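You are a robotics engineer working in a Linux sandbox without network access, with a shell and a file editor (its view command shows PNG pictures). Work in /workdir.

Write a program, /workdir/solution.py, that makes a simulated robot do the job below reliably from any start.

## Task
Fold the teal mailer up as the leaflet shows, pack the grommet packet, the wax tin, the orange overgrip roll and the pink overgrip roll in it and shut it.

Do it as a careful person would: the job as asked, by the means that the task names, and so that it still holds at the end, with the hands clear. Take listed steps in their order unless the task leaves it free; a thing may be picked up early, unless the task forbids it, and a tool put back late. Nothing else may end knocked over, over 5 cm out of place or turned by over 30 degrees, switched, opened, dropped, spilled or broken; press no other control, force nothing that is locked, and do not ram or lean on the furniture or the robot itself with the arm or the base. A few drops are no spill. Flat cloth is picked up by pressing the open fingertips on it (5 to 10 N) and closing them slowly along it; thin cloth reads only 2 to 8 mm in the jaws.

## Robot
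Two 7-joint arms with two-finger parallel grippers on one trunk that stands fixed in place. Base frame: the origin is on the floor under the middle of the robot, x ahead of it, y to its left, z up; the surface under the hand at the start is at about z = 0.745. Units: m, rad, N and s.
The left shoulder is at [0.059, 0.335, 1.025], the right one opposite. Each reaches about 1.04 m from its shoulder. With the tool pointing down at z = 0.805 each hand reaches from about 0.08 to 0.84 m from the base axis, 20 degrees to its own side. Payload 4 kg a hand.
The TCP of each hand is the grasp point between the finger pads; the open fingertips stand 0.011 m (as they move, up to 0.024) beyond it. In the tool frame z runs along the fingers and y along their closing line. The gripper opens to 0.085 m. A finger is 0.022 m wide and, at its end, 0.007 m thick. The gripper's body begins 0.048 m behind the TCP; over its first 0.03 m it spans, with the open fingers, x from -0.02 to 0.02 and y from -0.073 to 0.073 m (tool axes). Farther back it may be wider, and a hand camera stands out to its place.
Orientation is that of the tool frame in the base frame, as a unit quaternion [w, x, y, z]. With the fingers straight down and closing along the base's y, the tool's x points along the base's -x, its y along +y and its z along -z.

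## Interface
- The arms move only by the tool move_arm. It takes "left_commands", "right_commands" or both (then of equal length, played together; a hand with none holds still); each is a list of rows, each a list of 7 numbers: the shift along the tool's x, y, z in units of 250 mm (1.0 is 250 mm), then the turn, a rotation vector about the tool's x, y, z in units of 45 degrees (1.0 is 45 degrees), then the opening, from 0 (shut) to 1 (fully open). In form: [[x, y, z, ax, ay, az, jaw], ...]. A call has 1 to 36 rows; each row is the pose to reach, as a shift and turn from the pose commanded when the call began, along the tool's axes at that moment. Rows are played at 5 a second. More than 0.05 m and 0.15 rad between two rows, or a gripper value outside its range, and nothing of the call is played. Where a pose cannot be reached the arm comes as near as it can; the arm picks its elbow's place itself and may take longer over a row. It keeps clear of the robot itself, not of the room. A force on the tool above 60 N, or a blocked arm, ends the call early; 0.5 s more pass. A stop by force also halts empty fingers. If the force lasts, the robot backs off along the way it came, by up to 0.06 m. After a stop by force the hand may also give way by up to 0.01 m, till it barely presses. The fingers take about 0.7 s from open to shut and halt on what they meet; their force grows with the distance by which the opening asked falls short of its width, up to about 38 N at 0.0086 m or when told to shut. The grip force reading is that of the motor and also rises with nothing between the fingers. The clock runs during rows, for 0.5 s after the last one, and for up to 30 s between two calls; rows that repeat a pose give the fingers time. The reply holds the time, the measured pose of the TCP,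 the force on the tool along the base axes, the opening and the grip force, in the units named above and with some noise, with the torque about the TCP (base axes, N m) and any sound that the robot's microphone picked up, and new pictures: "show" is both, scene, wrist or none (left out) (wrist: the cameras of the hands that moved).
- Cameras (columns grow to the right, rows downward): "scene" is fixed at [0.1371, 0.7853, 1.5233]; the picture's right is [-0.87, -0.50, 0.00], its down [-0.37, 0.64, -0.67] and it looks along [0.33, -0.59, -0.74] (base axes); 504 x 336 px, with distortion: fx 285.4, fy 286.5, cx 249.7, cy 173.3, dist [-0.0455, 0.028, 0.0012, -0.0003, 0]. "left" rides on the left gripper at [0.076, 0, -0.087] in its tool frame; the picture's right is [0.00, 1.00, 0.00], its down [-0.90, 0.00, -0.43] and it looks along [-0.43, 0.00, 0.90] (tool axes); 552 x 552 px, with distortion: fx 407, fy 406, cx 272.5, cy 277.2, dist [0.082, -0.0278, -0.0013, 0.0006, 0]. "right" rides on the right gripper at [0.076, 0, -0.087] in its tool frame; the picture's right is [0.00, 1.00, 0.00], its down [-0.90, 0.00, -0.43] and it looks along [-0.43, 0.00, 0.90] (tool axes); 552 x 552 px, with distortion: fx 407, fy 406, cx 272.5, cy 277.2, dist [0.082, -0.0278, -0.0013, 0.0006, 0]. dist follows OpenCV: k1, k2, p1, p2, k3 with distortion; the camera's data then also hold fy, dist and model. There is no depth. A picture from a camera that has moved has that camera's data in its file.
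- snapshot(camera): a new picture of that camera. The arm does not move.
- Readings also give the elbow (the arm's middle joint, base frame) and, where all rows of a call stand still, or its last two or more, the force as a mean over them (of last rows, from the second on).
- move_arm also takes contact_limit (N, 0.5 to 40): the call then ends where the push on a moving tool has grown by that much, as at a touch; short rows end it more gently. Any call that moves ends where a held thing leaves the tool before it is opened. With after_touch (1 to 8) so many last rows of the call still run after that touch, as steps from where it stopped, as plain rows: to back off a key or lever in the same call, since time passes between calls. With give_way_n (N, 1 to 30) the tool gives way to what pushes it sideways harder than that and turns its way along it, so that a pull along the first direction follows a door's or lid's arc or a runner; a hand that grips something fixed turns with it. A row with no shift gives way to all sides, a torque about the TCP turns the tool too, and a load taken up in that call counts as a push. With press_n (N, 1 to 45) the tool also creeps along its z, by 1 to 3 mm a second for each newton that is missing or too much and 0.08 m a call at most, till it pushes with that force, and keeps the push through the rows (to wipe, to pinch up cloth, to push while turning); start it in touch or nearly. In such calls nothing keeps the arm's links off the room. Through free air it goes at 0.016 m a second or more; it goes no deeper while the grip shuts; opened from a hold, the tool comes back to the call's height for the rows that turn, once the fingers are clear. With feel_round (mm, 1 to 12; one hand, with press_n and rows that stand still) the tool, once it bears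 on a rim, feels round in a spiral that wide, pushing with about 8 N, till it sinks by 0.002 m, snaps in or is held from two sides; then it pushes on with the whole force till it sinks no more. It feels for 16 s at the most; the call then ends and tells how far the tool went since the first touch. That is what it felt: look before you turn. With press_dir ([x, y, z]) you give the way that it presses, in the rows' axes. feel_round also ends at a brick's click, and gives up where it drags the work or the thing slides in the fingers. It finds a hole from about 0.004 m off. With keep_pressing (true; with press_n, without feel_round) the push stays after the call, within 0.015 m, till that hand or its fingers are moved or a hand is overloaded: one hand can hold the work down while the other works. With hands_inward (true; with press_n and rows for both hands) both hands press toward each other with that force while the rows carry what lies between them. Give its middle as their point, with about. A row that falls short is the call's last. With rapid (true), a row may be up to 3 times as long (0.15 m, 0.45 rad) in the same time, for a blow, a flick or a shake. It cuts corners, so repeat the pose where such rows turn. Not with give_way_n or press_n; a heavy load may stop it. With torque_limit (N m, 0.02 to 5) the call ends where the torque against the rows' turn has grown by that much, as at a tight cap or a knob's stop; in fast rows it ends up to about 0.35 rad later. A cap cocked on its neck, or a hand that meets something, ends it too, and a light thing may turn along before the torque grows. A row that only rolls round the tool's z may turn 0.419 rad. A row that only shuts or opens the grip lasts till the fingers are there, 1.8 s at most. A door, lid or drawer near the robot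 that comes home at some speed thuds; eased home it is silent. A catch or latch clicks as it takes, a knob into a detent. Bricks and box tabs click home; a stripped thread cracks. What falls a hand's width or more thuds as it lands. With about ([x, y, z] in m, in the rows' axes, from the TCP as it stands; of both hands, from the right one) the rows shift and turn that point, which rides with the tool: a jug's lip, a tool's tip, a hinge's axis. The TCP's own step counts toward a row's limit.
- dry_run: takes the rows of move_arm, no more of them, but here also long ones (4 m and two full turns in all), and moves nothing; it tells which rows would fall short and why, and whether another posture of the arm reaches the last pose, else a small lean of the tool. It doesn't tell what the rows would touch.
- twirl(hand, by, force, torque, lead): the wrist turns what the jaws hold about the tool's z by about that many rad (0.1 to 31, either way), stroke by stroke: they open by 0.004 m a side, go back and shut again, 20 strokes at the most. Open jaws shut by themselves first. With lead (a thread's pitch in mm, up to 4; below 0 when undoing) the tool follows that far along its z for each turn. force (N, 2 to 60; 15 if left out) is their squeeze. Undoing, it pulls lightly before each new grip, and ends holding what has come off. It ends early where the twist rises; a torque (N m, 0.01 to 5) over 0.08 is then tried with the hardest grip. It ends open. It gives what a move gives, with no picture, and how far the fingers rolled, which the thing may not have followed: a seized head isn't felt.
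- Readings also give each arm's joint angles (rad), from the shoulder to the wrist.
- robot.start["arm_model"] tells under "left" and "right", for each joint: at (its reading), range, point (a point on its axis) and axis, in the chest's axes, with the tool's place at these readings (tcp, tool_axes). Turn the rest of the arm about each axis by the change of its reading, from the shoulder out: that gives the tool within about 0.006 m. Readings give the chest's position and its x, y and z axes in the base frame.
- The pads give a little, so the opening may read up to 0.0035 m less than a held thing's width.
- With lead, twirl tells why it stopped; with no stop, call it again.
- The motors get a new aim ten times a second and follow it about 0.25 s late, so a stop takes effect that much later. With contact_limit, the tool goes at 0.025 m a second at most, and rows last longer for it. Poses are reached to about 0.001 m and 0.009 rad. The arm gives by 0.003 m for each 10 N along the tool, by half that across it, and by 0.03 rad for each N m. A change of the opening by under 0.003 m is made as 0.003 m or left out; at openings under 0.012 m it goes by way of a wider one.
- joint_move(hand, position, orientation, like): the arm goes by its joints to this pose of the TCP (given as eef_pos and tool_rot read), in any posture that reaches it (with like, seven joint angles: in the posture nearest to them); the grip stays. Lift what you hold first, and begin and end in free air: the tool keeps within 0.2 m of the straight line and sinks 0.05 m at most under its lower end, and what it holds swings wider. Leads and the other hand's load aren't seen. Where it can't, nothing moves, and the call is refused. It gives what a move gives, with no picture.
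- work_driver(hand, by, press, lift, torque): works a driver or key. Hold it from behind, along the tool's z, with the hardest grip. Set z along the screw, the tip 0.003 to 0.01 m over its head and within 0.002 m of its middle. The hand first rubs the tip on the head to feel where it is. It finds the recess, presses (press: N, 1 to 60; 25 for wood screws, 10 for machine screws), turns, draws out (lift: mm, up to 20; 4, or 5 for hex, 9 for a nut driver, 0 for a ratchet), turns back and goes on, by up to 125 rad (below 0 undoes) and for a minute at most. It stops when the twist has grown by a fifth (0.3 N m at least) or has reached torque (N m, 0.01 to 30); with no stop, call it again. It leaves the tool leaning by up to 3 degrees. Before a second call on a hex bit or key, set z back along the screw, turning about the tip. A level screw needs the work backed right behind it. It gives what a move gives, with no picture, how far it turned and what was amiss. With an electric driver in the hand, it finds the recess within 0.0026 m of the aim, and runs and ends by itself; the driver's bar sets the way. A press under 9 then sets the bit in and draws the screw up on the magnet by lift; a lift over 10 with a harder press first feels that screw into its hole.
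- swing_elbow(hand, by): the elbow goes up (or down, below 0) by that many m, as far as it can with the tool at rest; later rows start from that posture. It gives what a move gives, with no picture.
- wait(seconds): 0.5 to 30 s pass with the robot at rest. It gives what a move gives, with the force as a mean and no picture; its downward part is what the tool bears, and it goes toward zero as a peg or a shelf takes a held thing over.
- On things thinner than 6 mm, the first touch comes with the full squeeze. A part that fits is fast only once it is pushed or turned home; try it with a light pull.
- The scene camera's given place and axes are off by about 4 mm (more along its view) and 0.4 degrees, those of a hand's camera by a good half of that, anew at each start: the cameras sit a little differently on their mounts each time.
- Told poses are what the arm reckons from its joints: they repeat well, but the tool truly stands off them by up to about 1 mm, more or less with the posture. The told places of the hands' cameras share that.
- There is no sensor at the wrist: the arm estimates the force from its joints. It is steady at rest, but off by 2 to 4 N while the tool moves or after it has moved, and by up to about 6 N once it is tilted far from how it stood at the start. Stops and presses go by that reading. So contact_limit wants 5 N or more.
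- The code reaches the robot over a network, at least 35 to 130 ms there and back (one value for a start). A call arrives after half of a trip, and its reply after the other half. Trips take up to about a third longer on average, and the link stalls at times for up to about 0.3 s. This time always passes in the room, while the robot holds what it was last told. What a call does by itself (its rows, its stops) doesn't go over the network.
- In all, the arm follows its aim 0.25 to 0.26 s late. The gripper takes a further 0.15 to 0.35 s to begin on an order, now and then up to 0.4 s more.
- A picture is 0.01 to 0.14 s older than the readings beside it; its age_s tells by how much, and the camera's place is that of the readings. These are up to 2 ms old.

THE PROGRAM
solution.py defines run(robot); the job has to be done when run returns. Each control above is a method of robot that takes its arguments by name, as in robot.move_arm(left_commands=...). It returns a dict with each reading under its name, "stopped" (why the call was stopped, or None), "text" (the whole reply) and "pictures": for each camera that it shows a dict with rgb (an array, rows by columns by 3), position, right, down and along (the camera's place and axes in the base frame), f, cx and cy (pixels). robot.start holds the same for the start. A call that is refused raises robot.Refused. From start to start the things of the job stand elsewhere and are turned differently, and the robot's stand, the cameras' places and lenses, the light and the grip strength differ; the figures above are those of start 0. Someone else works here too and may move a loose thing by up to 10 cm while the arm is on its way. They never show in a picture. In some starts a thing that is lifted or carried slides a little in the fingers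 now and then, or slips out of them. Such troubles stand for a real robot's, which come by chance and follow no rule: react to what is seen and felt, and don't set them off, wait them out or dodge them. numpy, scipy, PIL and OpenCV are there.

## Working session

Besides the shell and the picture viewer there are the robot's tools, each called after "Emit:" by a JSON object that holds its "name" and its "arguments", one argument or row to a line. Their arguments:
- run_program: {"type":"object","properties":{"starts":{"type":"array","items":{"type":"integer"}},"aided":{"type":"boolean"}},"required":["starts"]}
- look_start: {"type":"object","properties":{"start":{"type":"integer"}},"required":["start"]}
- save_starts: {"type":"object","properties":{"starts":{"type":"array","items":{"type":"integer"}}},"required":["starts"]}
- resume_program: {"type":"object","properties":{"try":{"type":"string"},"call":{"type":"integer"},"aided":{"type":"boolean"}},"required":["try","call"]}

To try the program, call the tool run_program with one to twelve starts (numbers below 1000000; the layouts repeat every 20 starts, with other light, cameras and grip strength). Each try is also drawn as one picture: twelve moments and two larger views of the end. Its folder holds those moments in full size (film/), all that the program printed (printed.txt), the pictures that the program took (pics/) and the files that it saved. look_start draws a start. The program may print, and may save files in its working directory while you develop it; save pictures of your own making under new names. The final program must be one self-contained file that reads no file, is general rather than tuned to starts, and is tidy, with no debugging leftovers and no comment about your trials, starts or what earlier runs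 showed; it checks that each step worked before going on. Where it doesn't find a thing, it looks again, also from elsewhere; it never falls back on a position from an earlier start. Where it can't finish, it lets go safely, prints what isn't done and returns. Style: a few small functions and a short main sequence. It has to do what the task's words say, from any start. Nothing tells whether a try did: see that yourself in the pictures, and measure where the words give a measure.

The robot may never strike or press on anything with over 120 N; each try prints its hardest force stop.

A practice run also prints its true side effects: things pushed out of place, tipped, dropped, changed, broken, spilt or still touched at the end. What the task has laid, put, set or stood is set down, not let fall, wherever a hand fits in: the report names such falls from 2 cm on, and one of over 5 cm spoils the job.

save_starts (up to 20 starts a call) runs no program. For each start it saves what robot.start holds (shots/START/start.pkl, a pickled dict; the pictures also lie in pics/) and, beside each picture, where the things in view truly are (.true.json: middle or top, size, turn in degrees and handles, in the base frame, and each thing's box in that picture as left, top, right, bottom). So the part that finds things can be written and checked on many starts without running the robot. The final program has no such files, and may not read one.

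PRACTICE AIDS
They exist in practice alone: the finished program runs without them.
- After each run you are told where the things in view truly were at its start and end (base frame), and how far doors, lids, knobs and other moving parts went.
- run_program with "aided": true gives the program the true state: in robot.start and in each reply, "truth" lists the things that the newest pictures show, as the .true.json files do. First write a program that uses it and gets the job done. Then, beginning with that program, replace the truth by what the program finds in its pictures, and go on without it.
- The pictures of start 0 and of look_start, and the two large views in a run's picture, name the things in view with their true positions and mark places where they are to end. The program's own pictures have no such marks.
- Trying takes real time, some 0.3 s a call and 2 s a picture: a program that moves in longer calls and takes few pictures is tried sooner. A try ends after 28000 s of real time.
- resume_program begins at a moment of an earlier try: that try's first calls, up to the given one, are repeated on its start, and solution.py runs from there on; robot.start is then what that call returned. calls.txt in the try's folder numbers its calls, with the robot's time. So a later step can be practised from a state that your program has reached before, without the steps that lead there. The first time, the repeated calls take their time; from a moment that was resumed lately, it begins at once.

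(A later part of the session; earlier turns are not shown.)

View /workdir/v/a.png

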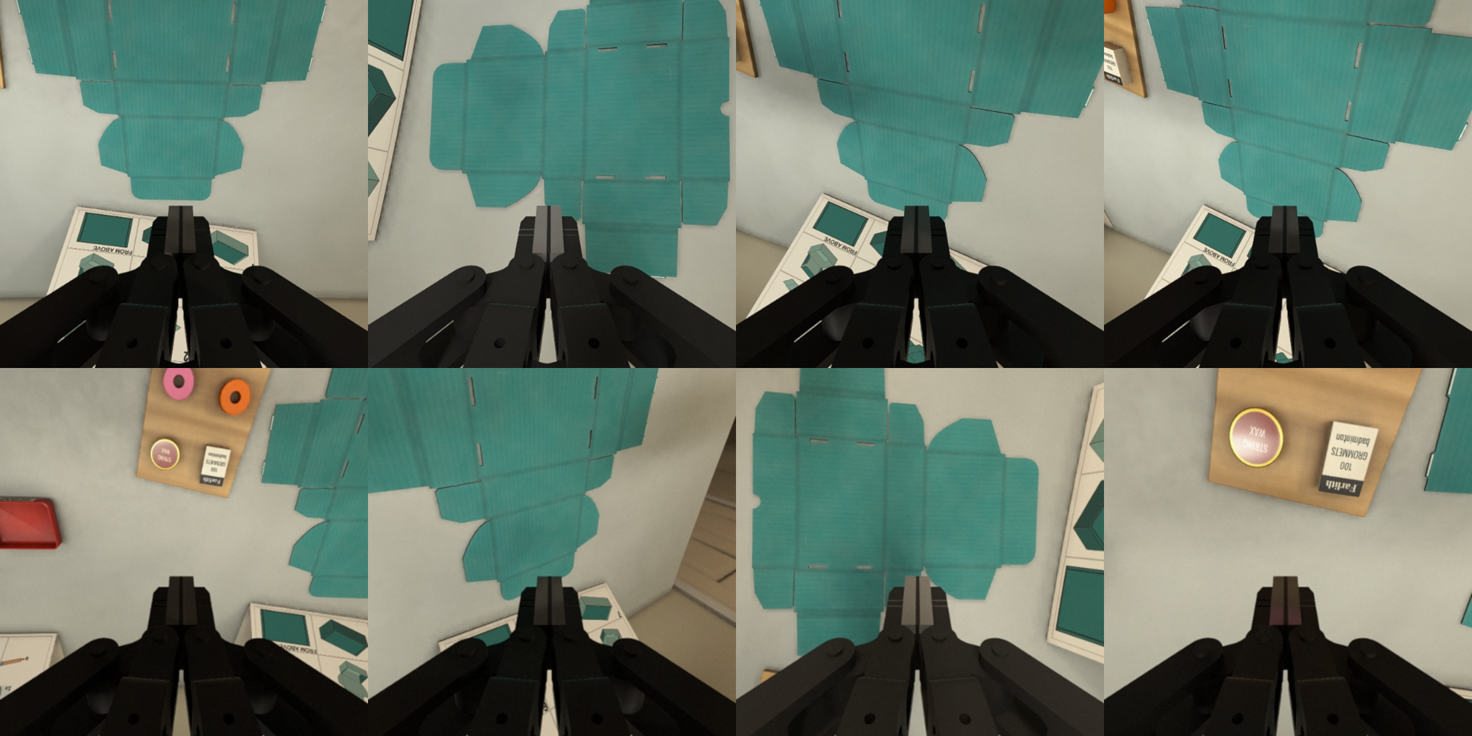

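```bash
cd /workdir && ls && cat mk.sh && cat src/1_base.py src/2_model.py src/3_vision.py src/4_rig.py
```

```text
__pycache__
chain.py
chk.py
col.py
dev_survey.py
exp.py
exp34.py
kin.py
lg
lib.py
mk.sh
old
pics
runs
shots
solution.py
src
start0
t1.py
t2.py
tab.py
v
vis.py
cat src/*.py $1 > solution.py; python3 -m py_compile solution.py
"""Folds the teal mailer up, packs the four things in it and shuts it.

Lengths are in mm and angles in degrees. Hand poses are given in the mailer's frame: its origin lies
on the table under the middle of the mailer's floor, X runs to the right, Y toward the lid and Z up.
Card springs back about half of the way, so each flap is bent well past the angle it is to keep.
"""
from collections import namedtuple

import cv2
import numpy as np
from scipy.ndimage import map_coordinates
from scipy.spatial.transform import Rotation

TABLE = 745.0
LEFT, RIGHT = -1, 1
SIDE = {LEFT: "left", RIGHT: "right"}
X, Y, Z = np.eye(3)


class Setback(Exception):
    """A step did not go as it should."""


# ---------------------------------------------------------------- geometry

def sin(angle):
    return np.sin(np.radians(angle))


def cos(angle):
    return np.cos(np.radians(angle))


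def unit(vector):
    return np.asarray(vector, float) / np.linalg.norm(vector)


def about(axis, angle):
    return Rotation.from_rotvec(axis * np.radians(angle))


def swing(along, normal, angle):
    """A panel's direction and inner normal after it has been folded up by the angle."""
    return along * cos(angle) + normal * sin(angle), normal * cos(angle) - along * sin(angle)


def between(*keys, steps=4):
    """The key tuples, with evenly spaced ones put in between."""
    return [keys[0]] + [t for a, b in zip(keys, keys[1:]) for t in np.linspace(a, b, steps + 1)[1:]]


def aim(fingers, camera):
    """Tool rotation with the fingers along one direction and the camera toward another."""
    z = unit(fingers)
    x = unit(camera - z * np.dot(camera, z))
    return Rotation.from_matrix(np.column_stack([x, np.cross(z, x), z]))


def tilt(to_right, to_back, camera=-Y):
    """Fingers down, the hand leaning by these angles toward +X and +Y."""
    return aim([-sin(to_right) / cos(to_right), -sin(to_back) / cos(to_back), -1], camera)


def lean(side, backward, elevation, roll=0):
    """The hand lies out to one side of its fingertip, the camera on top."""
    out = np.array([side * cos(backward), sin(backward), 0])
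    return aim(-swing(out, Z, elevation)[0], Z) * about(Z, side * roll)


def finger_reach(gap):
    """How far the fingertips stand beyond the TCP at this opening."""
    return np.sqrt(57.15 ** 2 - (gap / 2 - 4.9) ** 2) - 32.9 + gap / 94


class Pose(namedtuple("Pose", "tip turn gap")):
    """The point between the fingertips, the tool's rotation and the opening."""

    def __new__(cls, tip, turn, gap=0.0):
        return super().__new__(cls, np.asarray(tip, float), turn, float(gap))

    def moved(self, x=0, y=0, z=0):
        return Pose(self.tip + [x, y, z], self.turn, self.gap)

    def backed(self, distance):
        return self.moved(*self.turn.apply(-distance * Z))

    def opened(self, gap):
        return Pose(self.tip, self.turn, gap)

    def toward(self, other, part):
        turn = self.turn * Rotation.from_rotvec(part * (self.turn.inv() * other.turn).as_rotvec())
        return Pose(self.tip + part * (other.tip - self.tip), turn, self.gap + part * (other.gap - self.gap))


def touching(point, normal, turn):
    """Pose in which the shut fingers just touch a face with that outward normal."""
    corners = [[a * x, b * y, -h] for a in (-1, 1) for b in (-1, 1) for x, y, h in ((11, 6.5, 0), (10, 12.5, 6))]
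    return Pose(point - normal * (turn.apply(corners) @ normal).min(), turn)


def viewing(target, distance, turn):
    """Pose from which the hand's camera sees the target in the part of the picture that is free of fingers."""
    return Pose(target + turn.apply([0.24 * distance - 76, 0, 111 - 0.97 * distance]), turn)


# ---------------------------------------------------------------- the mailer

def oblong(length, half_width):
    return [(0, -half_width), (length, -half_width), (length, half_width), (0, half_width)]


EAR = [(0, 2.5), (58, 2.5), (62, 6.5), (62, 44.5), (37, 58.5), (0, 60.5)]
WING = [(0, 2), (18.6, 8.5), (30.6, 23.5), (42.6, 41.5), (53, 59), (53, 104), (0, 122.5)]
TUCK = [(0, -87.4), (40, -87.4), (51, -81), (56.5, -68), (56.5, 68), (51, 81), (40, 87.4), (0, 87.4)]
INNER_WALL = [(0, -63.5), (61.5, -60), (61.5, 60), (0, 63.5)]
HINGES = ["back", "front", "lid", "tuck"] + [
    f"{side} {part}" for side in SIDE.values() for part in ("back ear", "front ear", "wing", "outer", "top", "inner")]


class Panel(namedtuple("Panel", "root along across normal outline")):
    """A flat piece of card: a point of its crease, its axes, the normal to the inside, and its outline."""

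    def at(self, along, across=0, inward=0):
        return self.root + along * self.along + across * self.across + inward * self.normal

    def next(self, length, angle, outline):
        """The panel that hangs on this one's far edge."""
        along, normal = swing(self.along, self.normal, angle)
        return Panel(self.at(length), along, self.across, normal, outline)

    def flap(self, across, angle, outline):
        """The panel that hangs on one of this one's side edges."""
        along, normal = swing(np.sign(across) * self.across, self.normal, angle)
        return Panel(self.at(0, across), along, self.along, normal, outline)


def end_wall(end, angle):
    """The back wall (end 1) or the front wall (end -1)."""
    return Panel(1.5 * Z, end * Y, X, Z, None).next(66.5, angle, oblong(63 if end > 0 else 61.5, 100))


def side_wall(side, outer, top, inner):
    """The outer wall, the narrow top and the inner wall of one side."""
    first = Panel(1.5 * Z, side * X, Y, Z, None).next(103.2, outer, oblong(63.1, 67.5))
    second = first.next(63.1, top, oblong(6.7, 64))
    return first, second, second.next(6.7, inner, INNER_WALL)


def lid_panel(angle, back=89):
    return end_wall(1, back).next(63, angle, oblong(129.5, 92.4))


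def tuck_panel(lid, angle):
    return lid.next(129.5, angle, TUCK)


def wing_panel(lid, side, angle):
    return lid.flap(side * 92.4, angle, WING)


def ear_panel(wall, side, angle):
    return wall.flap(side * 100, angle, EAR)


def mailer_faces(state):
    """Corner points of both faces of every panel, in the room, for a place and a set of crease angles."""
    back, front = end_wall(1, state["back"]), end_wall(-1, state["front"])
    lid = lid_panel(state["lid"], state["back"])
    panels = [Panel(1.5 * Z - 66.5 * Y, Y, X, Z, oblong(133, 103.2)), back, front, lid, tuck_panel(lid, state["tuck"])]
    for side, name in SIDE.items():
        panels += [ear_panel(back, side, state[name + " back ear"]), ear_panel(front, side, state[name + " front ear"]),
                   wing_panel(lid, side, state[name + " wing"]),
                   *side_wall(side, *(state[f"{name} {part}"] for part in ("outer", "top", "inner")))]
    turn = about(Z, state["yaw"]).as_matrix()
    return [(p.at(0, 0, face) + np.dot(p.outline, [p.along, p.across])) @ turn.T + [state["x"], state["y"], 0]
            for p in panels for face in (-1.5, 1.5)]


MOUNTS=[]
class Picture:
    def __init__(s,c,p): pass
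# ---------------------------------------------------------------- the arms

class Rig:
    """Moves the hands in the mailer's frame and keeps what is known of the mailer and the cameras."""

    def __init__(self, robot):
        self.robot, self.reply = robot, robot.start
        self.state = dict.fromkeys(HINGES + MOUNTS, 0.0) | {"x": 420.0, "y": 220.0, "yaw": -90.0}
        self.aims = {hand: self.reading(hand) for hand in SIDE}
        self.holds = {}
        self.sounds = ""

    def to_room(self, pose):
        frame = about(Z, self.state["yaw"])
        return Pose(frame.apply(pose.tip) + [self.state["x"], self.state["y"], 0], frame * pose.turn, pose.gap)

    def to_mailer(self, pose):
        frame = about(Z, -self.state["yaw"])
        return Pose(frame.apply(pose.tip - [self.state["x"], self.state["y"], 0]), frame * pose.turn, pose.gap)

    def reading(self, hand):
        """The hand's measured pose in the room."""
        gap = np.clip(1000 * self.reply[SIDE[hand] + "_grip_width"], 0, 85)
        turn = Rotation.from_quat(np.roll(self.reply[SIDE[hand] + "_tool_rot"], -1))
        tcp = 1000 * np.array(self.reply[SIDE[hand] + "_eef_pos"]) - TABLE * Z
        return Pose(tcp, turn, gap).backed(-finger_reach(gap))

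    def measured(self, hand):
        return self.to_mailer(self.reading(hand))

    def aimed(self, hand):
        return self.to_mailer(self.aims[hand])

    def push_up(self, hand):
        return self.reply[SIDE[hand] + "_ft_force"][2]

    def squeeze(self, hand):
        return self.reply[SIDE[hand] + "_grip_force"]

    def go(self, hand, *poses, **options):
        self.together({hand: poses}, **options)

    def together(self, paths, step=30, turn=7, **options):
        """Leads the hands through their poses in step with each other, in rows of at most that shift and turn."""
        paths = {hand: [self.aims[hand]] + [self.to_room(pose) for pose in path] for hand, path in paths.items()}
        rows = {hand: [] for hand in paths}
        for legs in zip(*(zip(path, path[1:]) for path in paths.values())):
            size = max(max(np.linalg.norm(b.tip - a.tip) / step, np.degrees((a.turn.inv() * b.turn).magnitude()) / turn,
                           np.linalg.norm(b.backed(finger_reach(b.gap)).tip - a.backed(finger_reach(a.gap)).tip) / 45)
                       for a, b in legs)
            count = max(1, int(np.ceil(size - 1e-6)))
            for hand, (a, b) in zip(paths, legs):
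                rows[hand] += [a.toward(b, k / count) for k in range(1, count + 1)]
        for first in range(0, len(next(iter(rows.values()))), 36):
            self.play({hand: poses[first:first + 36] for hand, poses in rows.items()}, **options)
            if self.reply["stopped"]:
                break

    def play(self, rows, **options):
        """One call of move_arm. Any stop but a touch that was asked for is a setback."""
        def row(start, pose):
            shift = pose.backed(finger_reach(pose.gap)).tip - start.backed(finger_reach(start.gap)).tip
            return [*(start.turn.inv().apply(shift) / 250).tolist(),
                    *((start.turn.inv() * pose.turn).as_rotvec() / (np.pi / 4)).tolist(), float(np.clip(pose.gap / 85, 0, 1))]
        commands = {SIDE[hand] + "_commands": [row(self.aims[hand], pose) for pose in poses] for hand, poses in rows.items()}
        self.reply = self.robot.move_arm(**commands, **options)
        self.sounds += str(self.reply.get("heard") or "")
        self.aims.update({hand: poses[-1] for hand, poses in rows.items()})
        if self.reply["stopped"] or "out of reach" in self.reply["text"]:
            self.aims = {hand: self.reading(hand) for hand in SIDE}
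            self.holds = {}
            if "as much as was asked" not in self.reply["text"]:
                raise Setback(self.reply["stopped"] or "a pose was out of reach")

    def reset(self, hand, pose):
        """Goes to the pose by the joints, which also makes the commanded pose known exactly."""
        pose = self.to_room(pose).opened(self.aims[hand].gap)
        self.reply = self.robot.joint_move(
            hand=SIDE[hand], position=((pose.backed(finger_reach(pose.gap)).tip + TABLE * Z) / 1000).tolist(),
            orientation=np.roll(pose.turn.as_quat(), 1).tolist(), like=list(self.robot.start[SIDE[hand] + "_joint angles"]))
        self.aims[hand] = self.reading(hand) if self.reply["stopped"] else pose

    def picture(self, camera):
        return Picture(camera, self.robot.snapshot(camera=camera)["pictures"][camera])
```

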